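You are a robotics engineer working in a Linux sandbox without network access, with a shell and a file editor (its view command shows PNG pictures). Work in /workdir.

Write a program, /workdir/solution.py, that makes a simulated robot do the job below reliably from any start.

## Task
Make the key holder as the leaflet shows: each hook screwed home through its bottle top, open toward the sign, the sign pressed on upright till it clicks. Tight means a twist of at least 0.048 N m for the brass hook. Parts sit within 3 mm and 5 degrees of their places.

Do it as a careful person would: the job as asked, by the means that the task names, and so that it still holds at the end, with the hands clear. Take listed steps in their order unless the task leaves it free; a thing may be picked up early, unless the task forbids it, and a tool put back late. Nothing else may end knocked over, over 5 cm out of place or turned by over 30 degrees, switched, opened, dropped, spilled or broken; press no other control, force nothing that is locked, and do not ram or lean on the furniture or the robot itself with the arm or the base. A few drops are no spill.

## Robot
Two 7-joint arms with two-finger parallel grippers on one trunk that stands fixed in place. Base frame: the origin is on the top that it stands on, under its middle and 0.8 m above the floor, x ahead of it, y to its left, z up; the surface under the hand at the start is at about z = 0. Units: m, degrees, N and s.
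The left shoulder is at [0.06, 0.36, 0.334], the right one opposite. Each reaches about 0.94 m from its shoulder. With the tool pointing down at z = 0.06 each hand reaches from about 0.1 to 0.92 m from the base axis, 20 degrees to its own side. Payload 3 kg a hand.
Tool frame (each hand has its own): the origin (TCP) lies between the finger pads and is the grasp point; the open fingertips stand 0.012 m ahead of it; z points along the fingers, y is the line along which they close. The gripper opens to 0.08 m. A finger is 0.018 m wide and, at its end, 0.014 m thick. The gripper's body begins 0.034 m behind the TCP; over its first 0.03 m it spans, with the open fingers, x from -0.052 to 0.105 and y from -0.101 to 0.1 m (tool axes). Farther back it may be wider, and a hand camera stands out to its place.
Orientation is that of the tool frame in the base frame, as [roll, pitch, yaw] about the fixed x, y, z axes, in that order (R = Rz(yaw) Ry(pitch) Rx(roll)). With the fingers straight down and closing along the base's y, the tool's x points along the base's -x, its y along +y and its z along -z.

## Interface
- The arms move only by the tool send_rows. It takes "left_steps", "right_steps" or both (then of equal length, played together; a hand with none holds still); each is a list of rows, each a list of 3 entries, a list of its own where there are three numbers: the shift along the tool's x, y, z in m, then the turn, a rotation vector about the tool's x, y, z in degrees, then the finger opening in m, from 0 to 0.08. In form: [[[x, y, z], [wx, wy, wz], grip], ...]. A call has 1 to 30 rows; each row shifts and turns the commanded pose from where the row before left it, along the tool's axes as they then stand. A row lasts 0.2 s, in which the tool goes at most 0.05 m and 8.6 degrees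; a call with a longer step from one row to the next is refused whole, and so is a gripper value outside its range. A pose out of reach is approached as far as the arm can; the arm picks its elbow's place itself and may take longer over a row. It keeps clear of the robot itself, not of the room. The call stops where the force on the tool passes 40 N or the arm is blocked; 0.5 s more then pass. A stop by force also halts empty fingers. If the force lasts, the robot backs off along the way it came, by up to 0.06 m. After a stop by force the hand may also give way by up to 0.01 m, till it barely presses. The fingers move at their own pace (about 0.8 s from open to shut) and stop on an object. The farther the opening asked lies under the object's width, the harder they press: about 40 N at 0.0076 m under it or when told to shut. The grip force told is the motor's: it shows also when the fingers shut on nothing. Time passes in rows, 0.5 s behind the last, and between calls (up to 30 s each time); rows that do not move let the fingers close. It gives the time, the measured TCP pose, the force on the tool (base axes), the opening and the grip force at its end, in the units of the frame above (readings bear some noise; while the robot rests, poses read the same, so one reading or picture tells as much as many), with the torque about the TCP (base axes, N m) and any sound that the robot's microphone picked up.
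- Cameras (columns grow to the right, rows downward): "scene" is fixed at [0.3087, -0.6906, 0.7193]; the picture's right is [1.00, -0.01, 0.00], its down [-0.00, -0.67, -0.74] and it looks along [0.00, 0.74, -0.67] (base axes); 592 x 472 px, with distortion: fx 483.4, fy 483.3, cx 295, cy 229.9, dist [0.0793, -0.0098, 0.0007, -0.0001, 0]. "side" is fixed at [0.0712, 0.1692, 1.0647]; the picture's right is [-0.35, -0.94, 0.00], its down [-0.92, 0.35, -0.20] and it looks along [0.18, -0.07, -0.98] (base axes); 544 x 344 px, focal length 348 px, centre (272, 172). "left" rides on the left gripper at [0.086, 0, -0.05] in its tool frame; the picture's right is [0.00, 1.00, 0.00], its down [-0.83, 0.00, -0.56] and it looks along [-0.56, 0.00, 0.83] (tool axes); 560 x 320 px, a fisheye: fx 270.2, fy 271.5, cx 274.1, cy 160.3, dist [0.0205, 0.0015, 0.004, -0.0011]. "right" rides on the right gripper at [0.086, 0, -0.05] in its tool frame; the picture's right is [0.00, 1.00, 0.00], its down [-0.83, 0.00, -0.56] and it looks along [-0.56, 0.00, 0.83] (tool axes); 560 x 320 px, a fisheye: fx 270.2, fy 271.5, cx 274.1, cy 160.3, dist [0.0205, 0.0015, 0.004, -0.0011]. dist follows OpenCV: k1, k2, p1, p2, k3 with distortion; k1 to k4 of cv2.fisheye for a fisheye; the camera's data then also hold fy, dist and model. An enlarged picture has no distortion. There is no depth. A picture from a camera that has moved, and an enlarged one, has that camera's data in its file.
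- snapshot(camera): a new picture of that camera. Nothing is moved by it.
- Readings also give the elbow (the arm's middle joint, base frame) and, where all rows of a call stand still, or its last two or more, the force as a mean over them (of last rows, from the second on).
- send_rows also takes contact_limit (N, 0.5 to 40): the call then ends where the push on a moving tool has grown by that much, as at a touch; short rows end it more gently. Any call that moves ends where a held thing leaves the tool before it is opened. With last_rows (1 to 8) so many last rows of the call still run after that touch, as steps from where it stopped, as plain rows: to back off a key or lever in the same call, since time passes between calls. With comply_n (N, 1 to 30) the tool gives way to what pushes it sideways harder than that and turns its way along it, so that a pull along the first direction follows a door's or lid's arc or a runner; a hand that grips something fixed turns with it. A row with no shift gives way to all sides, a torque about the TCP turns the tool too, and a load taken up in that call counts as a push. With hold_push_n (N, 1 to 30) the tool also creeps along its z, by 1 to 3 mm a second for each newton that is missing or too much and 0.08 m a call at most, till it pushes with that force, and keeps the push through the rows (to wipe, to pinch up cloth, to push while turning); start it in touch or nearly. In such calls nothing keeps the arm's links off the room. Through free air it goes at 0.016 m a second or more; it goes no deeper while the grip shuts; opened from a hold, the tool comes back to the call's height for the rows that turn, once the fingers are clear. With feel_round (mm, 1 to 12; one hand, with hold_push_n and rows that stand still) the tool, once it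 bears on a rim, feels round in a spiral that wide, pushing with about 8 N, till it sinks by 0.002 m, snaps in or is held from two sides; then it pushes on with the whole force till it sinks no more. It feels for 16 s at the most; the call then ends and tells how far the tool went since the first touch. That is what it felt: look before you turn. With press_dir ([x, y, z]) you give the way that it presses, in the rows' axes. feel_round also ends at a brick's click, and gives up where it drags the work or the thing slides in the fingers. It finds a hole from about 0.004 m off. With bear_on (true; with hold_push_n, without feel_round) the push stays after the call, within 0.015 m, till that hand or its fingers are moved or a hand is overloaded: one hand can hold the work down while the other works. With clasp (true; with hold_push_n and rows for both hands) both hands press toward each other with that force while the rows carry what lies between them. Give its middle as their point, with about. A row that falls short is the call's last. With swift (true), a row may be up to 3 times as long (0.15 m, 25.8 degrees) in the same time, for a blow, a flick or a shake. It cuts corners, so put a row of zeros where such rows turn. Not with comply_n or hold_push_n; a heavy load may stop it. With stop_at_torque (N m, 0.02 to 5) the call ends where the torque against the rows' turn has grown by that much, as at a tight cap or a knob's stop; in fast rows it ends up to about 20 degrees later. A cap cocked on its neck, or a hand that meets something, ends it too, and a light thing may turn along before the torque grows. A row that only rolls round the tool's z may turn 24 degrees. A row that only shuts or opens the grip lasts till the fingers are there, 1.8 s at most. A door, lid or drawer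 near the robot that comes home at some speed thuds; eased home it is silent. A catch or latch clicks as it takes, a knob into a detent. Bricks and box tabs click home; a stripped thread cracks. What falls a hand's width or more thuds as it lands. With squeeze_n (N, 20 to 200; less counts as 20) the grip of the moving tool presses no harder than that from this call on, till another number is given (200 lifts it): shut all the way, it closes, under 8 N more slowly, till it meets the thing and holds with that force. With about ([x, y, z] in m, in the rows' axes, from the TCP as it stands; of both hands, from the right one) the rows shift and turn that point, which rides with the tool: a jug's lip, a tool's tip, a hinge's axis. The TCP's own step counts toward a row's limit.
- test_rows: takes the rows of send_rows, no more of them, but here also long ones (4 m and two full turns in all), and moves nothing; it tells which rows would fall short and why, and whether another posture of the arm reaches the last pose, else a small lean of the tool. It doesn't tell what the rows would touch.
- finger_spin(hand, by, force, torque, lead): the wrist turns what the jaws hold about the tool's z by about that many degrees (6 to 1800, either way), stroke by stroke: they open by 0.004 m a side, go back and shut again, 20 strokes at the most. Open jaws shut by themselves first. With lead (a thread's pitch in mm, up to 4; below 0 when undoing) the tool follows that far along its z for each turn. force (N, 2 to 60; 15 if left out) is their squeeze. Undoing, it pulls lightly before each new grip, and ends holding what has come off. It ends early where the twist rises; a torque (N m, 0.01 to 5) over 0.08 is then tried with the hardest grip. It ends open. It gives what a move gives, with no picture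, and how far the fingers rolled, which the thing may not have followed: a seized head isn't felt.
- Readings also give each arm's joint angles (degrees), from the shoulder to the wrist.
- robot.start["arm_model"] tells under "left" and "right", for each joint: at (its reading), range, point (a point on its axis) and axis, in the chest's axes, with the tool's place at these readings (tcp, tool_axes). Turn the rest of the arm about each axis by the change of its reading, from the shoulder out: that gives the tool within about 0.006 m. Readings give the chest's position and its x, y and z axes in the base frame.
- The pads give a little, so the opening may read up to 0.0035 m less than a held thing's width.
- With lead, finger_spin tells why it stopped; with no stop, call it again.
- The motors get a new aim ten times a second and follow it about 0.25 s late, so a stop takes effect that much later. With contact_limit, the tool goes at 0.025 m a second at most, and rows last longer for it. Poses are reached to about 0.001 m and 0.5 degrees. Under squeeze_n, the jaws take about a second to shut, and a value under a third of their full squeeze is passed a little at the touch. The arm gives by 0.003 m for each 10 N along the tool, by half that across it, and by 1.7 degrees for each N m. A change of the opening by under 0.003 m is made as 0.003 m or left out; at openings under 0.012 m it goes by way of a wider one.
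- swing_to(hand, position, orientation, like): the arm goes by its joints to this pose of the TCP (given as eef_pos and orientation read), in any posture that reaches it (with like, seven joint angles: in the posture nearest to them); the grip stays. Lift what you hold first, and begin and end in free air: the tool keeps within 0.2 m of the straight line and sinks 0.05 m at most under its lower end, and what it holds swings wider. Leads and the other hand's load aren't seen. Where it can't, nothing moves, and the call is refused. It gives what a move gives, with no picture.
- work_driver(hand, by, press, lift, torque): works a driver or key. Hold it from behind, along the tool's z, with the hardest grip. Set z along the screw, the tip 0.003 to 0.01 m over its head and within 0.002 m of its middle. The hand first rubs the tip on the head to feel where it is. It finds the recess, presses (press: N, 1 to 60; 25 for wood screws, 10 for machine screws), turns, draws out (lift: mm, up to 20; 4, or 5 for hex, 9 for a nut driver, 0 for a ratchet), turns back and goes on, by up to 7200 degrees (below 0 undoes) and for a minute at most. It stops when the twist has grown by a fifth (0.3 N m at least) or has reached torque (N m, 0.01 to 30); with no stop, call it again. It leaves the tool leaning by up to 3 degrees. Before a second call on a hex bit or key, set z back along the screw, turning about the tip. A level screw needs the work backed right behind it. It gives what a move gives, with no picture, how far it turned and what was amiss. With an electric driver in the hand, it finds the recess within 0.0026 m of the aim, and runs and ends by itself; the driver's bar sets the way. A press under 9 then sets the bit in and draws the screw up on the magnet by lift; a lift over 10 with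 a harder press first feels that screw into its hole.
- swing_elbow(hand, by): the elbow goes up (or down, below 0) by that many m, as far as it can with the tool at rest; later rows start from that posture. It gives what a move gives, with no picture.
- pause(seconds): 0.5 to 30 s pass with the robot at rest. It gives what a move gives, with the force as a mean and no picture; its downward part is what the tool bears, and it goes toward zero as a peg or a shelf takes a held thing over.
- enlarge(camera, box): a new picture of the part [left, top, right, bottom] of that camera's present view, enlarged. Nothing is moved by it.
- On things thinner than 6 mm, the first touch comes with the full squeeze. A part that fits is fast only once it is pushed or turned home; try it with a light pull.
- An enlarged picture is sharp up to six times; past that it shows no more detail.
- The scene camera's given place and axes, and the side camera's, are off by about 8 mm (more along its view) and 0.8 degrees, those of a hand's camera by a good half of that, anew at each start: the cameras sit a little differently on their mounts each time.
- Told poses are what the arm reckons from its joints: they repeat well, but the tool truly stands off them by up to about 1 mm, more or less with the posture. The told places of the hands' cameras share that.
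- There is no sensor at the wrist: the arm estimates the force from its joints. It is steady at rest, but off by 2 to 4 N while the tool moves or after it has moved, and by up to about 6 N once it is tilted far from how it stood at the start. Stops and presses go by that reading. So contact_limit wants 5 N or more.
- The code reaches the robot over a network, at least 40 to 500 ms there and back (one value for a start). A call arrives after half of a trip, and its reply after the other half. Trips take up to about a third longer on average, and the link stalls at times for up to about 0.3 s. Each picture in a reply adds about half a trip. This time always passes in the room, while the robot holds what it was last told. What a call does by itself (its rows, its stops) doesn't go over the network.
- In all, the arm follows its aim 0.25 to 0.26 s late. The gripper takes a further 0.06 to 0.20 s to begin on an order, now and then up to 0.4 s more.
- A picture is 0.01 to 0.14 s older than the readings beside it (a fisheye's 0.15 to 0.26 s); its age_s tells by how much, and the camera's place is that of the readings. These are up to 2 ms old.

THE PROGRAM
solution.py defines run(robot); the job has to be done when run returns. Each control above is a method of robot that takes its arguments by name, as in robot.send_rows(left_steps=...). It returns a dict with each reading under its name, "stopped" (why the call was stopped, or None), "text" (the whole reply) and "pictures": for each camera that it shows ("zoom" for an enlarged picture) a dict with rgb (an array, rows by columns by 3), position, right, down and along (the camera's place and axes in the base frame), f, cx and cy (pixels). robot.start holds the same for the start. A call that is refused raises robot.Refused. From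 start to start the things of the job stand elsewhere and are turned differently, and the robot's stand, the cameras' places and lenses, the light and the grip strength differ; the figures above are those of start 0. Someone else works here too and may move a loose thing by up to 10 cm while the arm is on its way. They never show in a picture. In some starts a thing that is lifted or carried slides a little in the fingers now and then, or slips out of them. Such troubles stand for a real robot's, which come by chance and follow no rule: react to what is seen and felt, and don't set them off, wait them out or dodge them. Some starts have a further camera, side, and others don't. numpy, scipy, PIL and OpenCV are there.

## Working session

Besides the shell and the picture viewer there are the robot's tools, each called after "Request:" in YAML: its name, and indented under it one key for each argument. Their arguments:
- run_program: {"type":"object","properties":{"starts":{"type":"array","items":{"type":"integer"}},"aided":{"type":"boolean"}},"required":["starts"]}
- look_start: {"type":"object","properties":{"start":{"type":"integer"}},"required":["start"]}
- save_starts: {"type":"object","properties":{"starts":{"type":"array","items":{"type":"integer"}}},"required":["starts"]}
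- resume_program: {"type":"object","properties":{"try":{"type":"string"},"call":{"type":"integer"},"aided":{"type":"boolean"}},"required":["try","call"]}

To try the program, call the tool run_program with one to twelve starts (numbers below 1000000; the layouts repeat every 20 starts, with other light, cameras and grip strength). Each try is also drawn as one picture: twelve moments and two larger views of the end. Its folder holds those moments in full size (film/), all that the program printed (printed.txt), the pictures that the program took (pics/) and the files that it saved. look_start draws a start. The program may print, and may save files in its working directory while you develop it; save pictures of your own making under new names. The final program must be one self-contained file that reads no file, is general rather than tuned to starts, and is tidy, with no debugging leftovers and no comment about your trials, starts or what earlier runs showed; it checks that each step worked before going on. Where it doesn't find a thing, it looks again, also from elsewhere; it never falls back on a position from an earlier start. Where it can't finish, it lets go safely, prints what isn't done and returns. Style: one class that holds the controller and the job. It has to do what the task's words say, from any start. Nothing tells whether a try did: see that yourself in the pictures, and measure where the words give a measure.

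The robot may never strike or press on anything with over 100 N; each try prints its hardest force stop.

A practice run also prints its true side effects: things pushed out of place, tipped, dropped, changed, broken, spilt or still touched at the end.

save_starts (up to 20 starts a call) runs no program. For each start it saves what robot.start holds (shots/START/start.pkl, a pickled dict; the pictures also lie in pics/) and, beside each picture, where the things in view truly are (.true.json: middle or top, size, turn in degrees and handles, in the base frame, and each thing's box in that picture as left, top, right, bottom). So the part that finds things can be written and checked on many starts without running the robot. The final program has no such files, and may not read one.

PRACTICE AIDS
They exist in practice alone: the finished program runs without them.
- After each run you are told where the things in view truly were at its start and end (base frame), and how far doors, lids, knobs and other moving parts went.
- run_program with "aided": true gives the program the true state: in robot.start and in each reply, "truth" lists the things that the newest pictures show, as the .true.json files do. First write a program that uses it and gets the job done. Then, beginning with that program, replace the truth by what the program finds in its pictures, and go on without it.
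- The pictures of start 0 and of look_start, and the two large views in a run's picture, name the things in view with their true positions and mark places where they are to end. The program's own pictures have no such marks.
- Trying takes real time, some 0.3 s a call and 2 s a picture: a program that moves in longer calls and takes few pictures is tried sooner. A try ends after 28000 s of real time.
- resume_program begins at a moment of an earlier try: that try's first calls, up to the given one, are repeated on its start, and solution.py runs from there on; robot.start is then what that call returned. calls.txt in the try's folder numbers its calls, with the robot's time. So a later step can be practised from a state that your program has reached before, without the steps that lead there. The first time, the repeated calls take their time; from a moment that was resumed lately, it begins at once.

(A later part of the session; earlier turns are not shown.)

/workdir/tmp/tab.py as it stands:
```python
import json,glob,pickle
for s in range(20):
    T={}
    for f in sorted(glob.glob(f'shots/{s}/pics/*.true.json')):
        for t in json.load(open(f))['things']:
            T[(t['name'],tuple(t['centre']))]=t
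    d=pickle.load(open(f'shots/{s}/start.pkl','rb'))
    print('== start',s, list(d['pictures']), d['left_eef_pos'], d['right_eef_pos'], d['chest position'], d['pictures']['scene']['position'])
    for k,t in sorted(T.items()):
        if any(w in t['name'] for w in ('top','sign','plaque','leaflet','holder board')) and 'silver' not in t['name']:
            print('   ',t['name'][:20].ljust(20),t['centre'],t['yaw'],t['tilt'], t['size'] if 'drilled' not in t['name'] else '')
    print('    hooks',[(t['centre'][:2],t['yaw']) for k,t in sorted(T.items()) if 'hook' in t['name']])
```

```bash
cd /workdir && ls runs; ls runs/006_start0 runs/004_start0 runs/007_start0 | head -120; cat tmp/m.sh; nproc; python3 tmp/tab.py | cut -c1-220
```

```text
002_start0
003_start1
003_start12
003_start13
003_start16
003_start18
003_start2
003_start3
003_start39
003_start4
003_start5
003_start7
003_start9
004_start0
005_start0
006_start0
007_start0
008_start0
009_start0
010_start0
011_start0
012_start0
013_start0
014_start0
015_start0
016_start0
runs/004_start0:
calls.txt
film
film.png
full.pkl
full.png
hookside.pkl
hookside.png
hookside2.pkl
hookside2.png
orange.pkl
orange.png
peg.pkl
peg.png
pics
plaque.pkl
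plaque.png
printed.txt
seat.pkl
seat.png
sign.pkl
sign.png
solution.py

runs/006_start0:
above.pkl
above.png
athook.pkl
athook.png
calls.txt
film
film.png
held.pkl
held.png
heldz.pkl
heldz.png
in.pkl
in.png
lifted.pkl
lifted.png
over.pkl
over.png
pics
printed.txt
seated.pkl
seated.png
side.pkl
side.png
solution.py

runs/007_start0:
calls.txt
film
film.png
pics
printed.txt
solution.py
z0.pkl
z0.png
z1.pkl
z1.png
z2.pkl
z2.png
z3.pkl
z3.png
z4.pkl
z4.png
#!/bin/bash
# usage: m.sh dir cols width names...
D=$1; C=$2; W=$3; shift 3
python3 - "$D" "$C" "$W" "$@" <<'P'
import sys,cv2,numpy as np,glob
D,C,W=sys.argv[1],int(sys.argv[2]),int(sys.argv[3]); ims=[]
for n in sys.argv[4:]:
  for f in sorted(glob.glob(f'{D}/{n}.png')):
    i=cv2.imread(f)
    if 'scene' not in f and 'film' not in f and '_side' not in f and 'dbg' not in f: i=i[::-1,::-1].copy()
    if W: i=cv2.resize(i,(W,int(i.shape[0]*W/i.shape[1])),interpolation=cv2.INTER_AREA)
    cv2.putText(i,f.split('/')[-1][:-4] if '*' not in D else f.split('/')[1][4:],(4,16),0,0.55,(255,0,255),2); ims.append(i)
H=max(i.shape[0] for i in ims); Wd=max(i.shape[1] for i in ims); R=(len(ims)+C-1)//C
M=np.zeros((R*H,C*Wd,3),np.uint8)
for k,i in enumerate(ims): M[k//C*H:k//C*H+i.shape[0],k%C*Wd:k%C*Wd+i.shape[1]]=i
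cv2.imwrite('/workdir/tmp/a.png',M)
P
2
== start 0 ['scene', 'right', 'left', 'side'] [0.5259, 0.4304, 0.2621] [0.5812, -0.0442, 0.283] [-0.0001, -0.0, 0.334] [ 0.3087 -0.6906  0.7193]
    drilled blue top     [0.329, 0.286, 0.015] 120.0 0 
    drilled green top    [0.202, 0.217, 0.015] 52.0 0 
    drilled orange top   [0.335, 0.367, 0.012] -54.0 29 
    drilled red top      [0.417, 0.331, 0.015] 70.0 0 
    drilled yellow top   [0.199, 0.3, 0.015] -75.0 0 
    key holder board     [0.33, 0.01, 0.017] -90.0 0 [0.7, 0.29, 0.033]
    key holder leaflet   [0.661, 0.158, 0.133] -78.0 0 [0.42, 0.193, 0.265]
    teal plaque          [0.295, 0.01, 0.022] -90.0 0 [0.38, 0.11, 0.026]
    white sign           [0.27, -0.3, 0.016] -152.0 0 [0.12, 0.03, 0.014]
    hooks [([0.425, -0.14], -90.0), ([0.425, -0.065], -90.0), ([0.425, 0.01], -90.0), ([0.425, 0.085], -90.0), ([0.425, 0.16], -90.0)]
== start 1 ['scene', 'right', 'left', 'side'] [0.47, 0.4987, 0.341] [0.5858, -0.0028, 0.2874] [0.0001, -0.0001, 0.334] [0.0614 0.8058 0.684 ]
    drilled blue top     [0.189, 0.126, 0.015] -178.0 0 
    drilled green top    [0.422, 0.319, 0.015] 160.0 0 
    drilled orange top   [0.384, 0.416, 0.012] -129.0 31 
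    drilled red top      [0.279, 0.387, 0.015] 156.0 0 
    drilled yellow top   [0.469, 0.394, 0.015] -92.0 0 
    key holder board     [0.33, 0.06, 0.017] -90.0 0 [0.7, 0.29, 0.033]
    key holder leaflet   [0.655, 0.186, 0.133] -82.0 0 [0.42, 0.193, 0.265]
    teal plaque          [0.295, 0.06, 0.022] -90.0 0 [0.38, 0.11, 0.026]
    white sign           [0.372, -0.236, 0.016] -81.0 0 [0.12, 0.03, 0.014]
    hooks [([0.425, -0.09], -90.0), ([0.425, -0.015], -90.0), ([0.425, 0.06], -90.0), ([0.425, 0.135], -90.0), ([0.425, 0.21], -90.0)]
== start 2 ['scene', 'right', 'left', 'side'] [0.5929, 0.247, 0.3587] [0.5469, -0.2526, 0.2839] [-0.0001, -0.0001, 0.3339] [0.3665 0.9961 0.808 ]
    drilled blue top     [0.203, 0.266, 0.012] 41.0 31 
    drilled green top    [0.218, 0.183, 0.015] -128.0 0 
    drilled orange top   [0.394, 0.267, 0.012] -159.0 28 
    drilled red top      [0.402, 0.191, 0.015] 16.0 0 
    drilled yellow top   [0.423, 0.137, 0.015] -144.0 0 
    key holder board     [0.33, -0.09, 0.017] -90.0 0 [0.7, 0.29, 0.033]
    key holder leaflet   [0.705, -0.025, 0.133] -96.0 0 [0.42, 0.193, 0.265]
    white sign           [0.366, -0.368, 0.016] -56.0 0 [0.12, 0.03, 0.014]
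    hooks [([0.425, -0.24], -90.0), ([0.425, -0.165], -90.0), ([0.425, -0.09], -90.0), ([0.425, -0.015], -90.0), ([0.425, 0.06], -90.0)]
== start 3 ['scene', 'right', 'left', 'side'] [0.6188, 0.2372, 0.274] [0.5566, -0.3222, 0.3017] [0.0, 0.0, 0.334] [0.1734 0.6526 0.7177]
    drilled blue top     [0.179, 0.213, 0.012] 37.0 31 
    drilled green top    [0.37, 0.142, 0.015] 95.0 0 
    drilled orange top   [0.187, -0.034, 0.015] -23.0 0 
    drilled red top      [0.302, 0.266, 0.012] -35.0 31 
    drilled yellow top   [0.201, 0.029, 0.015] 44.0 0 
    key holder leaflet   [0.648, 0.057, 0.133] -94.0 0 [0.42, 0.193, 0.265]
    white sign           [0.398, -0.364, 0.016] -125.0 0 [0.12, 0.03, 0.014]
    hooks [([0.425, -0.24], -90.0), ([0.425, -0.165], -90.0), ([0.425, -0.09], -90.0), ([0.425, -0.015], -90.0), ([0.425, 0.06], -90.0)]
== start 4 ['scene', 'right', 'left', 'side'] [0.5638, 0.2257, 0.2623] [0.5156, -0.2167, 0.3173] [0.0001, -0.0001, 0.3341] [0.083  0.7414 0.6743]
    drilled blue top     [0.195, 0.059, 0.015] -173.0 0 
    drilled green top    [0.383, 0.166, 0.015] 121.0 0 
    drilled orange top   [0.303, 0.287, 0.015] 45.0 0 
    drilled red top      [0.189, 0.205, 0.015] -31.0 0 
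    drilled yellow top   [0.418, 0.327, 0.006] 47.0 0 
    key holder board     [0.33, -0.04, 0.017] -90.0 0 [0.7, 0.29, 0.033]
    key holder leaflet   [0.655, 0.133, 0.133] -101.0 0 [0.42, 0.193, 0.265]
    white sign           [0.272, -0.292, 0.016] -19.0 0 [0.12, 0.03, 0.014]
    hooks [([0.425, -0.19], -90.0), ([0.425, -0.115], -90.0), ([0.425, -0.04], -90.0), ([0.425, 0.035], -90.0), ([0.425, 0.11], -90.0)]
== start 5 ['scene', 'right', 'left', 'side'] [0.4788, 0.3656, 0.3001] [0.5496, -0.0665, 0.2876] [-0.0002, 0.0, 0.334] [ 0.1155 -0.6664  0.678 ]
    drilled blue top     [0.28, 0.365, 0.013] 168.0 33 
    drilled green top    [0.18, 0.108, 0.013] 39.0 37 
    drilled orange top   [0.213, 0.315, 0.015] -127.0 0 
    drilled red top      [0.393, 0.346, 0.015] -170.0 0 
    drilled yellow top   [0.254, 0.247, 0.015] -104.0 0 
    key holder board     [0.33, 0.01, 0.017] -90.0 0 [0.7, 0.29, 0.033]
    key holder leaflet   [0.688, 0.127, 0.133] -90.0 0 [0.42, 0.193, 0.265]
    teal plaque          [0.295, 0.01, 0.022] -90.0 0 [0.38, 0.11, 0.026]
    white sign           [0.359, -0.29, 0.016] -79.0 0 [0.12, 0.03, 0.014]
    hooks [([0.425, -0.14], -90.0), ([0.425, -0.065], -90.0), ([0.425, 0.01], -90.0), ([0.425, 0.085], -90.0), ([0.425, 0.16], -90.0)]
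== start 6 ['scene', 'right', 'left', 'side'] [0.4911, 0.3655, 0.2684] [0.5071, -0.1649, 0.3313] [0.0002, 0.0, 0.3341] [0.0546 0.6447 0.7309]
    drilled blue top     [0.208, 0.235, 0.015] -81.0 0 
    drilled green top    [0.199, 0.013, 0.015] 171.0 0 
    drilled orange top   [0.434, 0.308, 0.015] -129.0 0 
    drilled red top      [0.343, 0.305, 0.015] 125.0 0 
    drilled yellow top   [0.258, 0.287, 0.015] 102.0 0 
    key holder board     [0.33, -0.04, 0.017] -90.0 0 [0.7, 0.29, 0.033]
    key holder leaflet   [0.64, 0.099, 0.133] -87.0 0 [0.42, 0.193, 0.265]
    teal plaque          [0.295, -0.04, 0.022] -90.0 0 [0.38, 0.11, 0.026]
    white sign           [0.265, -0.307, 0.016] -56.0 0 [0.12, 0.03, 0.014]
    hooks [([0.425, -0.19], -90.0), ([0.425, -0.115], -90.0), ([0.425, -0.04], -90.0), ([0.425, 0.035], -90.0), ([0.425, 0.11], -90.0)]
== start 7 ['scene', 'right', 'left', 'side'] [0.4318, 0.3015, 0.3587] [0.6446, -0.0449, 0.3198] [0.0001, -0.0, 0.334] [0.2587 0.803  0.6634]
    drilled blue top     [0.365, 0.347, 0.015] -79.0 0 
    drilled green top    [0.268, 0.366, 0.012] -137.0 31 
    drilled orange top   [0.291, 0.257, 0.015] 12.0 0 
    drilled red top      [0.445, 0.331, 0.015] -14.0 0 
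    drilled yellow top   [0.229, 0.307, 0.015] -85.0 0 
    key holder board     [0.33, 0.01, 0.017] -90.0 0 [0.7, 0.29, 0.033]
    key holder leaflet   [0.688, 0.108, 0.133] -101.0 0 [0.42, 0.193, 0.265]
    white sign           [0.33, -0.32, 0.016] 66.0 0 [0.12, 0.03, 0.014]
    hooks [([0.425, -0.14], -90.0), ([0.425, -0.065], -90.0), ([0.425, 0.01], -90.0), ([0.425, 0.085], -90.0), ([0.425, 0.16], -90.0)]
== start 8 ['scene', 'right', 'left', 'side'] [0.4932, 0.1755, 0.3076] [0.5174, -0.2701, 0.2536] [-0.0001, -0.0001, 0.334] [0.2447 0.7347 0.6564]
    drilled blue top     [0.326, 0.254, 0.015] -11.0 0 
    drilled green top    [0.215, 0.158, 0.015] 168.0 0 
    drilled orange top   [0.379, 0.107, 0.015] -7.0 0 
    drilled red top      [0.386, 0.192, 0.015] 47.0 0 
    drilled yellow top   [0.189, 0.252, 0.015] 40.0 0 
    key holder board     [0.33, -0.09, 0.017] -90.0 0 [0.7, 0.29, 0.033]
    key holder leaflet   [0.688, 0.014, 0.133] -98.0 0 [0.42, 0.193, 0.265]
    white sign           [0.3, -0.405, 0.016] 76.0 0 [0.12, 0.03, 0.014]
    hooks [([0.425, -0.24], -90.0), ([0.425, -0.165], -90.0), ([0.425, -0.09], -90.0), ([0.425, -0.015], -90.0), ([0.425, 0.06], -90.0)]
== start 9 ['scene', 'right', 'left', 'side'] [0.5062, 0.1949, 0.3492] [0.5597, -0.2107, 0.282] [0.0002, 0.0001, 0.3341] [0.332  0.5766 0.7442]
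    drilled blue top     [0.438, 0.251, 0.015] 107.0 0 
    drilled green top    [0.296, 0.151, 0.015] -7.0 0 
    drilled orange top   [0.428, 0.184, 0.015] -92.0 0 
    drilled red top      [0.181, 0.079, 0.013] 89.0 37 
    drilled yellow top   [0.353, 0.182, 0.015] -164.0 0 
    key holder board     [0.33, -0.09, 0.017] -90.0 0 [0.7, 0.29, 0.033]
    key holder leaflet   [0.643, -0.014, 0.133] -102.0 0 [0.42, 0.193, 0.265]
    teal plaque          [0.295, -0.09, 0.022] -90.0 0 [0.38, 0.11, 0.026]
    white sign           [0.374, -0.39, 0.016] -100.0 0 [0.12, 0.03, 0.014]
    hooks [([0.425, -0.24], -90.0), ([0.425, -0.165], -90.0), ([0.425, -0.09], -90.0), ([0.425, -0.015], -90.0), ([0.425, 0.06], -90.0)]
== start 10 ['scene', 'right', 'left', 'side'] [0.5004, 0.4666, 0.343] [0.644, -0.0694, 0.3192] [-0.0001, -0.0, 0.3341] [0.0752 0.7525 0.7011]
    drilled blue top     [0.48, 0.345, 0.013] -145.0 34 
    drilled green top    [0.207, 0.326, 0.015] 36.0 0 
    drilled orange top   [0.178, 0.269, 0.012] -21.0 29 
    drilled red top      [0.341, 0.252, 0.015] -13.0 0 
    drilled yellow top   [0.291, 0.347, 0.015] 123.0 0 
    key holder board     [0.33, 0.01, 0.017] -90.0 0 [0.7, 0.29, 0.033]
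    key holder leaflet   [0.691, 0.184, 0.133] -80.0 0 [0.42, 0.193, 0.265]
    white sign           [0.257, -0.33, 0.016] 22.0 0 [0.12, 0.03, 0.014]
    hooks [([0.425, -0.14], -90.0), ([0.425, -0.065], -90.0), ([0.425, 0.01], -90.0), ([0.425, 0.085], -90.0), ([0.425, 0.16], -90.0)]
== start 11 ['scene', 'right', 'left', 'side'] [0.5043, 0.4311, 0.3416] [0.555, -0.1186, 0.2531] [0.0, -0.0002, 0.3341] [0.1704 0.7711 0.7025]
    drilled blue top     [0.339, 0.27, 0.015] -134.0 0 
    drilled green top    [0.462, 0.276, 0.015] -148.0 0 
    drilled orange top   [0.397, 0.212, 0.015] -74.0 0 
    drilled red top      [0.308, 0.219, 0.015] -88.0 0 
    drilled yellow top   [0.284, 0.319, 0.011] -94.0 25 
    key holder board     [0.33, -0.04, 0.017] -90.0 0 [0.7, 0.29, 0.033]
    key holder leaflet   [0.651, 0.139, 0.133] -98.0 0 [0.42, 0.193, 0.265]
    teal plaque          [0.295, -0.04, 0.022] -90.0 0 [0.38, 0.11, 0.026]
    white sign           [0.209, -0.084, 0.016] -89.0 0 [0.12, 0.03, 0.014]
    hooks [([0.425, -0.19], -90.0), ([0.425, -0.115], -90.0), ([0.425, -0.04], -90.0), ([0.425, 0.035], -90.0), ([0.425, 0.11], -90.0)]
== start 12 ['scene', 'right', 'left', 'side'] [0.562, 0.3679, 0.2601] [0.65, -0.136, 0.3027] [-0.0001, 0.0001, 0.3339] [0.2217 0.6776 0.7842]
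    drilled blue top     [0.241, 0.33, 0.015] 132.0 0 
    drilled green top    [0.398, 0.243, 0.015] 60.0 0 
    drilled orange top   [0.18, 0.317, 0.013] 6.0 33 
    drilled red top      [0.178, 0.154, 0.012] 173.0 29 
    drilled yellow top   [0.424, 0.321, 0.015] 55.0 0 
    key holder leaflet   [0.614, 0.116, 0.133] -90.0 0 [0.42, 0.193, 0.265]
    white sign           [0.3, -0.349, 0.013] -179.0 23 [0.12, 0.03, 0.014]
    hooks [([0.425, -0.14], -90.0), ([0.425, -0.065], -90.0), ([0.425, 0.01], -90.0), ([0.425, 0.085], -90.0), ([0.425, 0.16], -90.0)]
== start 13 ['scene', 'right', 'left', 'side'] [0.4696, 0.3525, 0.3365] [0.5309, -0.0789, 0.3536] [0.0, -0.0001, 0.3341] [ 0.0324 -0.909   0.9012]
    drilled blue top     [0.255, 0.318, 0.015] 41.0 0 
    drilled green top    [0.413, 0.221, 0.015] 169.0 0 
    drilled orange top   [0.178, 0.084, 0.012] -140.0 29 
    drilled red top      [0.357, 0.252, 0.015] 108.0 0 
    drilled yellow top   [0.403, 0.364, 0.014] -172.0 41 
    key holder board     [0.33, 0.01, 0.017] -90.0 0 [0.7, 0.29, 0.033]
    key holder leaflet   [0.671, 0.141, 0.133] -84.0 0 [0.42, 0.193, 0.265]
    teal plaque          [0.295, 0.01, 0.022] -90.0 0 [0.38, 0.11, 0.026]
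    white sign           [0.383, -0.29, 0.016] -90.0 0 [0.12, 0.03, 0.014]
    hooks [([0.425, -0.14], -90.0), ([0.425, -0.065], -90.0), ([0.425, 0.01], -90.0), ([0.425, 0.085], -90.0), ([0.425, 0.16], -90.0)]
== start 14 ['scene', 'right', 'left', 'side'] [0.5229, 0.4223, 0.3097] [0.6338, -0.1526, 0.3399] [-0.0, -0.0001, 0.334] [ 0.2583 -0.7676  0.6444]
    drilled blue top     [0.384, 0.367, 0.012] 80.0 29 
    drilled green top    [0.191, 0.034, 0.015] 48.0 0 
    drilled orange top   [0.366, 0.261, 0.015] 14.0 0 
    drilled red top      [0.314, 0.247, 0.015] 92.0 0 
    drilled yellow top   [0.219, 0.26, 0.015] -45.0 0 
    key holder leaflet   [0.694, 0.173, 0.133] -73.0 0 [0.42, 0.193, 0.265]
    white sign           [0.398, -0.322, 0.016] 69.0 0 [0.12, 0.03, 0.014]
    hooks [([0.425, -0.14], -90.0), ([0.425, -0.065], -90.0), ([0.425, 0.01], -90.0), ([0.425, 0.085], -90.0), ([0.425, 0.16], -90.0)]
== start 15 ['scene', 'right', 'left', 'side'] [0.5381, 0.4022, 0.2803] [0.5882, -0.1144, 0.2926] [0.0001, 0.0, 0.3339] [0.8482 0.3215 0.8427]
    drilled blue top     [0.18, 0.202, 0.013] 73.0 33 
    drilled green top    [0.196, 0.304, 0.015] -136.0 0 
    drilled orange top   [0.414, 0.365, 0.013] -7.0 33 
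    drilled red top      [0.428, 0.294, 0.015] 165.0 0 
    drilled yellow top   [0.379, 0.27, 0.015] -105.0 0 
    key holder board     [0.33, 0.01, 0.017] -90.0 0 [0.7, 0.29, 0.033]
    key holder leaflet   [0.709, 0.097, 0.133] -95.0 0 [0.42, 0.193, 0.265]
    white sign           [0.278, -0.307, 0.016] 65.0 0 [0.12, 0.03, 0.014]
    hooks [([0.425, -0.14], -90.0), ([0.425, -0.065], -90.0), ([0.425, 0.01], -90.0), ([0.425, 0.085], -90.0), ([0.425, 0.16], -90.0)]
== start 16 ['scene', 'right', 'left', 'side'] [0.5562, 0.3719, 0.3571] [0.595, -0.0846, 0.3051] [-0.0001, -0.0001, 0.3341] [ 0.191  -0.7088  0.7086]
    drilled blue top     [0.261, 0.316, 0.015] 46.0 0 
    drilled green top    [0.196, 0.365, 0.013] -147.0 34 
    drilled orange top   [0.187, 0.043, 0.015] 81.0 0 
    drilled red top      [0.434, 0.368, 0.012] -177.0 27 
    drilled yellow top   [0.202, 0.1, 0.015] 160.0 0 
    key holder board     [0.33, 0.01, 0.017] -90.0 0 [0.7, 0.29, 0.033]
    key holder leaflet   [0.688, 0.096, 0.133] -75.0 0 [0.42, 0.193, 0.265]
    teal plaque          [0.295, 0.01, 0.022] -90.0 0 [0.38, 0.11, 0.026]
    white sign           [0.323, -0.292, 0.016] -151.0 0 [0.12, 0.03, 0.014]
    hooks [([0.425, -0.14], -90.0), ([0.425, -0.065], -90.0), ([0.425, 0.01], -90.0), ([0.425, 0.085], -90.0), ([0.425, 0.16], -90.0)]
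== start 17 ['scene', 'right', 'left', 'side'] [0.5261, 0.1895, 0.3191] [0.4896, -0.2861, 0.3286] [-0.0002, -0.0001, 0.334] [ 0.0365 -0.6889  0.7593]
    drilled blue top     [0.188, 0.21, 0.015] 165.0 0 
    drilled green top    [0.18, 0.041, 0.013] -106.0 33 
    drilled orange top   [0.266, 0.174, 0.015] 178.0 0 
    drilled red top      [0.331, 0.234, 0.015] -12.0 0 
    drilled yellow top   [0.201, -0.02, 0.015] -109.0 0 
    key holder leaflet   [0.71, -0.001, 0.133] -96.0 0 [0.42, 0.193, 0.265]
    white sign           [0.41, -0.348, 0.016] -112.0 0 [0.12, 0.03, 0.014]
    hooks [([0.425, -0.24], -90.0), ([0.425, -0.165], -90.0), ([0.425, -0.09], -90.0), ([0.425, -0.015], -90.0), ([0.425, 0.06], -90.0)]
== start 18 ['scene', 'right', 'left', 'side'] [0.5084, 0.4391, 0.3178] [0.5145, -0.05, 0.2556] [-0.0002, 0.0001, 0.3342] [0.8438 0.2555 0.8488]
    drilled blue top     [0.18, 0.194, 0.013] 151.0 33 
    drilled green top    [0.332, 0.356, 0.015] 98.0 0 
    drilled orange top   [0.193, 0.386, 0.015] -62.0 0 
    drilled red top      [0.445, 0.391, 0.015] -171.0 0 
    drilled yellow top   [0.413, 0.315, 0.015] -90.0 0 
    key holder board     [0.33, 0.06, 0.017] -90.0 0 [0.7, 0.29, 0.033]
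    key holder leaflet   [0.71, 0.142, 0.133] -71.0 0 [0.42, 0.193, 0.265]
    teal plaque          [0.295, 0.06, 0.022] -90.0 0 [0.38, 0.11, 0.026]
    white sign           [0.323, -0.186, 0.016] 165.0 0 [0.12, 0.03, 0.014]
    hooks [([0.425, -0.09], -90.0), ([0.425, -0.015], -90.0), ([0.425, 0.06], -90.0), ([0.425, 0.135], -90.0), ([0.425, 0.21], -90.0)]
== start 19 ['scene', 'right', 'left', 'side'] [0.4413, 0.4657, 0.3191] [0.558, 0.0444, 0.3256] [-0.0001, -0.0, 0.3339] [-0.007   0.7916  0.6211]
    drilled blue top     [0.357, 0.418, 0.012] 87.0 26 
    drilled green top    [0.26, 0.415, 0.013] 8.0 36 
    drilled orange top   [0.199, 0.183, 0.015] 46.0 0 
    drilled red top      [0.41, 0.415, 0.013] -41.0 34 
    drilled yellow top   [0.201, 0.298, 0.015] -39.0 0 
    key holder board     [0.33, 0.06, 0.017] -90.0 0 [0.7, 0.29, 0.033]
    key holder leaflet   [0.694, 0.189, 0.133] -88.0 0 [0.42, 0.193, 0.265]
    teal plaque          [0.295, 0.06, 0.022] -90.0 0 [0.38, 0.11, 0.026]
    white sign           [0.253, -0.192, 0.016] 149.0 0 [0.12, 0.03, 0.014]
    hooks [([0.425, -0.09], -90.0), ([0.425, -0.015], -90.0), ([0.425, 0.06], -90.0), ([0.425, 0.135], -90.0), ([0.425, 0.21], -90.0)]
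```

View /workdir/start0/pics/000_scene.png

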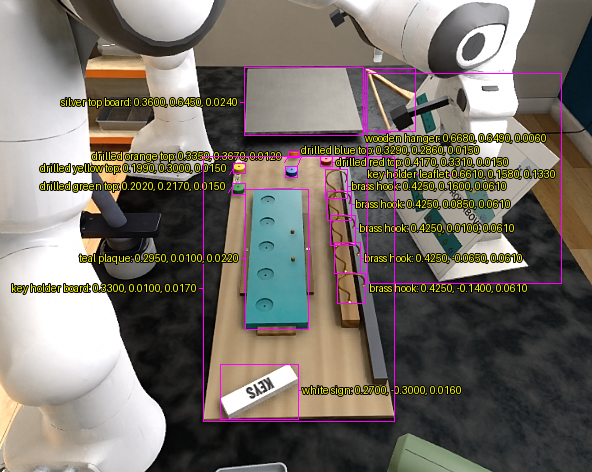

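```bash
cd /workdir && bash tmp/m.sh runs/006_start0 3 560 above athook held lifted over side heldz in && cp tmp/a.png tmp/b.png && bash tmp/m.sh runs/004_start0 2 560 hookside hookside2 && cat runs/006_start0/solution.py | tail -45
```

```text
    return f"t{o['clock']} p{o[h+'_eef_pos']} o{o[h+'_orientation']} F{o[h+'_wrist_force']} T{o[h+'_torque']} w{o[h+'_width']} g{o[h+'_grip_force']} {ex or ''}"
def send(b,h,rows,tag='',**kw):
    o=b.take(b.r.send_rows(**{h+'_steps':rows},**kw)); b.grip[h]=rows[-1][2]; print(tag,brief(o,h)); return o
def still(g,n=1): return [[[0,0,0],[0,0,0],g] for _ in range(n)]
def dz(d,g,n=1): return [[[0,0,d/n],[0,0,0],g] for _ in range(n)]
def run(robot):
    b=Base(robot); h='left'
    b.move('right',[0.40,-0.45,0.35],down(180))
    b.move(h,[0.42,0.3,0.25],down(180))
    b.move(h,[0.32,0.12,0.06],down(180),g=0.0)
    send(b,h,still(0,4),'shut')
    send(b,h,dz(0.03,0,15),'touch',contact_limit=6)
    send(b,h,still(0,3),'rest')
    b.move(h,[0.32,0.12,0.1],down(180),g=0.05)
    b.move(h,[0.329,0.286,0.08],down(180))
    b.move(h,[0.329,0.286,0.026],down(180))
    send(b,h,still(0,1),'grip',squeeze_n=20)
    send(b,h,still(0,3),'grip')
    b.move(h,[0.329,0.286,0.09],down(180))
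    b.snap(h,'held')
    b.zoom(h,[220,200,340,319],'heldz')
    b.move(h,[0.273,-0.14,0.09],down(180))
    b.move(h,[0.273,-0.14,0.05],down(180))
    send(b,h,still(0,3),'above')
    b.zoom(h,[200,170,350,319],'above')
    send(b,h,dz(0.014,0,14),'down',contact_limit=6)
    send(b,h,still(0,3),'rest')
    b.zoom(h,[200,170,350,319],'in')
    send(b,h,still(0.045,1),'open')
    b.move(h,[0.273,-0.14,0.10],down(180))
    b.zoom(h,[220,110,330,220],'seated')
    b.move(h,[0.273,-0.14,0.16],down(180),g=0.03)
    b.move(h,[0.425,-0.14,0.16],down(180))
    b.move(h,[0.425,-0.14,0.108],down(180))
    send(b,h,still(0,3),'at hook')
    b.zoom(h,[180,120,380,319],'athook')
    send(b,h,still(0,1),'grip',squeeze_n=40)
    send(b,h,still(0,3),'grip')
    send(b,h,dz(-0.04,0,10),'lift',contact_limit=15)
    b.zoom(h,[180,120,380,319],'lifted')
    b.move(h,[0.273,-0.14,0.145],down(180))
    send(b,h,still(0,3),'over')
    b.zoom(h,[240,110,320,190],'over')
    b.move('right',[0.273,-0.30,0.12],down(-90)@rv([0,-35,0]))
    zoom_at(b,'right',[0.273,-0.14,0.05],40,'side')
```

View /workdir/tmp/b.png

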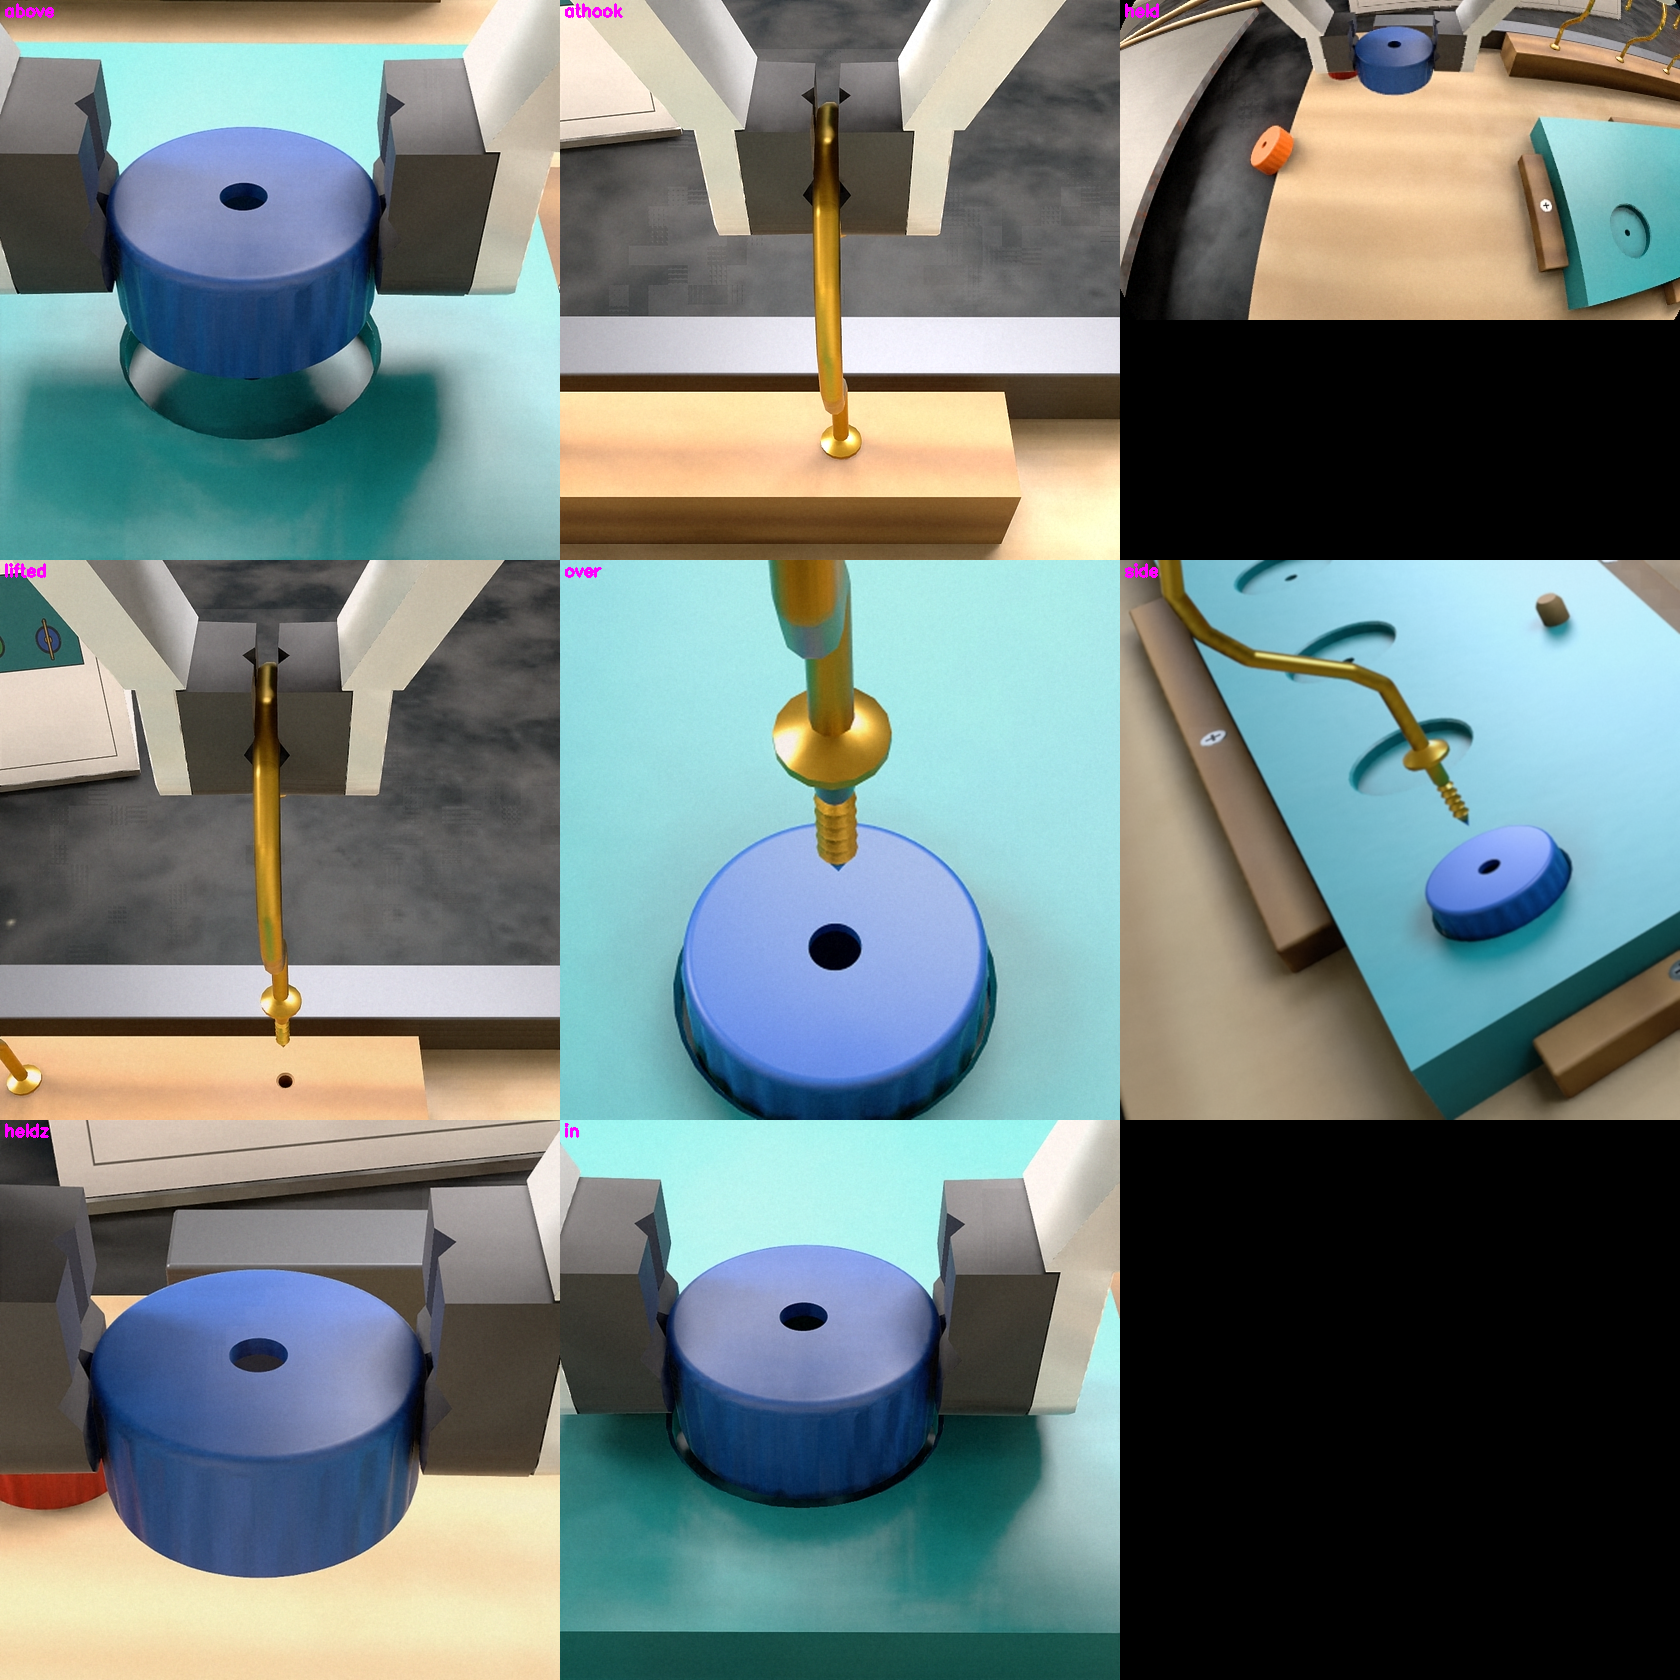

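View /workdir/tmp/a.png

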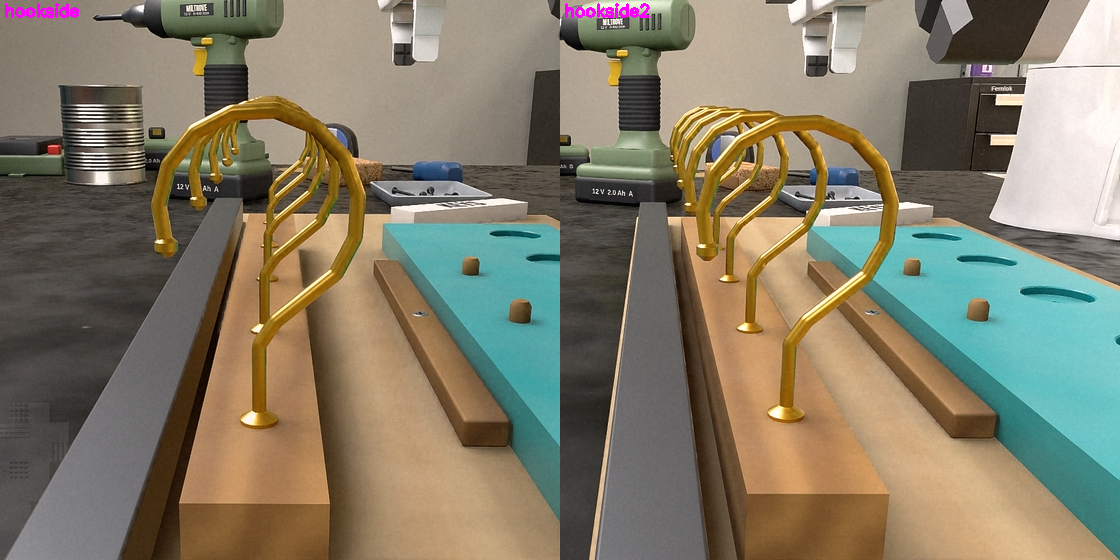

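```bash
cd /workdir && grep "no reach" runs/016_start0/printed.txt | cut -c1-330 | awk 'NR%3==1' | head -24; grep -c "no reach" runs/016_start0/printed.txt; ls runs/016_start0 | grep pkl | tr '\n' ' '; tail -3 runs/016_start0/calls.txt | cut -c1-200; cat tmp/t1.py | head -30; cat tmp/t2.py
```

```text
[81]   no reach right [0.294 0.362 0.087] tilt 34 [  0.65 274.42] 13 right hand would fall short: row 12, 13 (row 12: the arm would meet the other arm; short by 0.003 m and 8.0 degrees; no clear posture reaches the last pose from here; it does with the tool turned by [0.0, 15.0, 0.0] degrees about 
[125]   no reach right [0.293 0.363 0.085] tilt 34 [  0.65 274.23] 13 right hand would fall short: row 12, 13 (row 12: the arm would meet the other arm; short by 0.003 m and 8.0 degrees; no clear posture reaches the last pose from here; it does with the tool turned by [0.0, 15.0, 0.0] degrees about 
[248]   no reach right [0.202 0.288 0.026] tilt 0 [  0.58 117.4 ] 8 right hand would fall short: row 6 (row 6: the arm would meet the robot's body; short by 0.012 m and 0.0 degrees; no clear posture reaches the last pose from here; it does with the tool turned by [7.0, 13.0, 0.0] degrees about the
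[248]   no reach right [0.202 0.288 0.026] tilt 0 [  0.58 162.4 ] 8 right hand would fall short: row 5, 6, 7, 8 (row 5: the arm would meet the other arm; short by 0.024 m and 5.0 degrees; no clear posture reaches the last pose from here)
[248]   no reach right [0.202 0.288 0.026] tilt 0 [  0.58 207.4 ] 14 right hand would fall short: row 10, 11, 12 (row 10: the arm would meet the other arm; short by 0.008 m and 3.0 degrees; no clear posture reaches the last pose from here; it does with the tool turned by [-8.0, 29.0, 0.0] degrees a
[257]   no reach right [0.198 0.301 0.025] tilt 1 [  0.6  206.73] 4 right hand would fall short: row 1, 2 (row 1: the arm would meet the other arm; short by 0.006 m and 6.0 degrees; no clear posture reaches the last pose from here; it does with the tool turned by [15.0, 26.0, 0.0] degrees about th
[257]   no reach right [0.198 0.301 0.025] tilt 1 [  0.6  236.73] 4 right hand would fall short: row 1, 2 (row 1: the arm would meet the other arm; short by 0.003 m and 3.0 degrees; no clear posture reaches the last pose from here; it does with the tool turned by [0.0, 15.0, 0.0] degrees about the
[257]   no reach right [0.198 0.301 0.025] tilt 1 [  0.6  266.73] 8 right hand would fall short: row 2, 3, 4, 5, 6 (row 2: the arm would meet the robot's body; short by 0.002 m and 8.0 degrees; no clear posture reaches the last pose from here; it does with the tool turned by [-8.0, 13.0, 0.0] degr
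[257]   no reach right [0.198 0.301 0.025] tilt 1 [  0.6  326.73] 16 right hand would fall short: row 2, 3, 4, 5, 6, 7, 8, 9, 10, 11, 12, 13 (row 2: the arm would meet the robot's body; short by 0.001 m and 4.0 degrees; no clear posture reaches the last pose from here)
[257]   no reach right [0.198 0.301 0.025] tilt 1 [  0.6  131.73] 14 right hand would fall short: row 2, 3, 4, 5, 6, 7, 8, 9, 10, 11, 12, 14 (row 2: the arm would meet the robot's body; short by 0.001 m and 8.0 degrees; no clear posture reaches the last pose from here; it does with the tool turned 
[257]   no reach right [0.198 0.301 0.025] tilt 1 [  0.6  356.73] 19 right hand would fall short: row 2, 3, 4, 5, 6, 7, 8, 9, 10, 11, 12, 13 (row 2: the arm would meet the robot's body; short by 0.0 m and 4.0 degrees; no clear posture reaches the last pose from here)
[257]   no reach right [0.198 0.301 0.025] tilt 1 [ 0.6  71.73] 21 right hand would fall short: row 2, 3, 4, 5, 6, 7, 8, 9, 10, 11, 12, 13, 14, 15, 16, 17, 18, 19 (row 2: the arm would meet the robot's body; short by 0.001 m and 8.0 degrees; no clear posture reaches the last pose from here)
[257]   no reach right [0.198 0.301 0.025] tilt 15 [  0.57 305.27] 14 right hand would fall short: row 2, 3, 4, 5, 6, 7, 8, 9, 10, 11, 12 (row 2: the arm would meet the robot's body; short by 0.002 m and 8.0 degrees; no clear posture reaches the last pose from here)
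[257]   no reach right [0.198 0.301 0.025] tilt 15 [  0.57 125.27] 14 right hand would fall short: row 2, 3, 4, 5, 6, 7, 8, 9, 10, 11, 12 (row 2: the arm would meet the robot's body; short by 0.002 m and 8.0 degrees; no clear posture reaches the last pose from here)
[279]   no reach right [0.2   0.3   0.024] tilt 0 [  0.6  206.96] 27 right hand would fall short: row 25 (row 25: the arm would meet the robot's body; short by 0.034 m and 4.0 degrees; no clear posture reaches the last pose from here; it does with the tool turned by [15.0, 26.0, 0.0] degrees about 
[279]   no reach right [0.2   0.3   0.024] tilt 0 [  0.6  146.96] 27 right hand would fall short: row 24, 25, 26, 27 (row 24: the arm would meet the robot's body; short by 0.036 m and 2.0 degrees; no clear posture reaches the last pose from here)
[279]   no reach right [0.2   0.3   0.024] tilt 0 [  0.6  131.96] 27 right hand would fall short: row 24, 25 (row 24: the arm would meet the robot's body; short by 0.027 m and 1.0 degrees; no clear posture reaches the last pose from here; it does with the tool turned by [8.0, 29.0, 0.0] degrees abo
[279]   no reach right [0.2   0.3   0.024] tilt 0 [  0.6  116.96] 27 right hand would fall short: row 25 (row 25: the arm would meet the robot's body; short by 0.025 m and 0.0 degrees; no clear posture reaches the last pose from here; it does with the tool turned by [15.0, 26.0, 0.0] degrees about 
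[279]   no reach right [0.2   0.3   0.024] tilt 0 [  0.6  326.96] 16 right hand would fall short: row 15, 16 (row 15: the arm would meet the robot's body; short by 0.065 m and 16.0 degrees; no clear posture reaches the last pose from here)
[279]   no reach right [0.2   0.3   0.024] tilt 0 [  0.6  356.96] 17 right hand would fall short: row 15, 16, 17 (row 15: the arm would meet the robot's body; short by 0.015 m and 4.0 degrees; no clear posture reaches the last pose from here)
[279]   no reach right [0.2   0.3   0.024] tilt 0 [ 0.6  71.96] 27 right hand would fall short: row 24, 25, 26, 27 (row 24: the arm would meet the robot's body; short by 0.031 m and 1.0 degrees; no clear posture reaches the last pose from here)
[279]   no reach right [0.2   0.3   0.024] tilt 15 [  0.56 158.89] 27 right hand would fall short: row 24, 25, 26, 27 (row 24: the arm would meet the robot's body; short by 0.032 m and 2.0 degrees; no clear posture reaches the last pose from here)
[279]   no reach right [0.2   0.3   0.024] tilt 15 [  0.65 177.19] 27 right hand would fall short: row 23, 24, 25 (row 23: the arm would meet the robot's body; short by 0.011 m and 1.0 degrees; no clear posture reaches the last pose from here)
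[279]   no reach right [0.2   0.3   0.024] tilt 15 [  0.56 321.82] 16 right hand would fall short: row 14, 15, 16 (row 14: the arm would meet the robot's body; short by 0.009 m and 2.0 degrees; no clear posture reaches the last pose from here)
91
d001_leaflet.pkl d002_wide.pkl d003_wide.pkl d004_wide.pkl d005_top.pkl d006_top.pkl d007_seat.pkl d008_wide.pkl d009_top.pkl d010_wide.pkl d011_top.pkl d012_wide.pkl d013_top.pkl d014_wide.pkl d015_top.pkl d016_wide.pkl d017_top.pkl d018_wide.pkl d019_top.pkl d020_wide.pkl d021_top.pkl d022_wide.pkl d023_top.pkl d024_wide.pkl d025_top.pkl d026_wide.pkl d027_top.pkl d028_wide.pkl d029_top.pkl d030_wide.pkl d031_top.pkl d032_wide.pkl d033_top.pkl d034_wide.pkl d035_top.pkl d036_wide.pkl d037_top.pkl d038_wide.pkl d039_top.pkl d040_wide.pkl d041_top.pkl d042_wide.pkl d043_top.pkl d044_wide.pkl d045_top.pkl d046_wide.pkl d047_top.pkl d048_top.pkl d049_seat.pkl d050_wide.pkl d051_top.pkl d052_wide.pkl d053_top.pkl d054_top.pkl d055_seat.pkl d056_wide.pkl d057_top.pkl d058_wide.pkl d059_top.pkl d060_wide.pkl d061_top.pkl d062_wide.pkl d063_top.pkl 297 304.9 s test_rows
298 307.5 s send_rows
299 307.7 s enlarge
import sys; sys.path.insert(0,'dev')
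from tools import *
m=module(); k=m.KeyHolder(Fake()); k.hand='left'
c=np.load('tmp/c0.npy'); E=k.pose(c[:3],np.degrees(c[3:]))
def ld(f):
    d=pickle.load(open(f,'rb')); k.reading.update(d['last']); p=d['pic']; return {**p,'eye':k.told_camera(p)@E,'tool':k.measured('left')}
k.seat=lambda c:k.pose((0.273,{'b':-0.14,'r':0.16,'o':0.085,'y':0.01,'g':-0.065}[c[0]],0.023))
ims=[];import time
for f,col,g in [('004_start0/orange','orange',(0.335,0.367,0.009)),('006_start0/heldz','blue',None),('006_start0/above','blue',None),('006_start0/in','blue',None),('006_start0/seated','blue',(0.273,-0.14,0.023)),('006_start0/over','blue',(0.273,-0.14,0.023))]:
    p=ld('runs/'+f+'.pkl'); t=time.time()
    if g: guess=k.pose(g); r=k.fit_top(p,col,guess,0.012,45,(20,20,20,40,40,0.01))
    else: guess=p['tool']@k.pose((0,0,0.017),(180,0,0)); r=k.fit_top(p,col,guess,0.006,15,(5,5,5,10,10,0.01))
    if r is None: print(f,None); ims.append(p['rgb'][:,:,::-1]); continue
    d=k.between(guess,r); print(f,np.round(d[:3,3]*1e3,2),np.round(k.turn_of(d),1),time.time()-t)
    ims.append(draw(k,p,r,k.top_outline(p,r)))
p=ld('runs/004_start0/seat.pkl'); r=k.fit_seat(p,'red'); print(r[:3,3]); ims.append(draw(k,p,r,np.vstack([k.closed(k.ring(0.016,0.004)),k.closed(k.ring(0.0019,0,16))])))
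mont(ims,4,480)
import sys,time; sys.path.insert(0,'dev')
from tools import *
m=module()
def layout(s):
    T={}
    for f in sorted(glob.glob(f'shots/{s}/pics/*.true.json')):
        for t in json.load(open(f))['things']:
            if 'centre' in t: T[(t['name'],tuple(t['centre']))]=t
    return list(T.values())
def setup(s):
    k=m.KeyHolder(Fake(s)); L=layout(s); y0=np.mean([t['centre'][1] for t in L if 'hook' in t['name']])
    k.plaque=k.pose((0.295,y0,0))
    lf=[t for t in L if 'leaflet' in t['name']][0]; k.leaflet=k.pose((*lf['centre'][:2],0),(0,0,lf['yaw']+90))@k.pose((-0.0965,0,0))
    for c in m.TOPS: k.parts[c+' hook']=k.rack_place(c)
    for t in L:
        if 'drilled' in t['name']:
            c=t['name'].split()[1]; p=k.resting(c,t['centre'])
            if t['tilt']:
                ax=k.swing(p[:3,2]); ax=ax/max(np.linalg.norm(ax),1e-9)*t['tilt']; p=k.pose(t['centre'],ax)@k.pose((0,0,-0.006))
            k.parts[c]=p
        if 'sign' in t['name']: k.parts['sign']=k.pose(t['centre'],(0,0,t['yaw']))@k.pose(turn=(-t['tilt'],0,0))@k.pose((0,0,-0.007))
    return k
if __name__=='__main__':
  for s in range(20):
    k=setup(s); out=[]; t0=time.time()
    for n in k.loose:
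        W=sorted(k.grasps(n,k.parts[n]),key=lambda w:w[0])
        if W:
            w=W[0]; h=k.between(k.parts[n],w[2][-1]); out.append(f"{n[:3]}:{len(W)} c{w[0]:.1f} {w[1][0]} t{k.tilt_of(w[2][-1]):.0f} l{k.tilt_of(h):.0f} {'D' if w[3] else 'R'}")
        else: out.append(n[:3]+':NONE')
        k.parts[n]=k.place_of(n)
    print(s,' | '.join(out),round(time.time()-t0,1))
```

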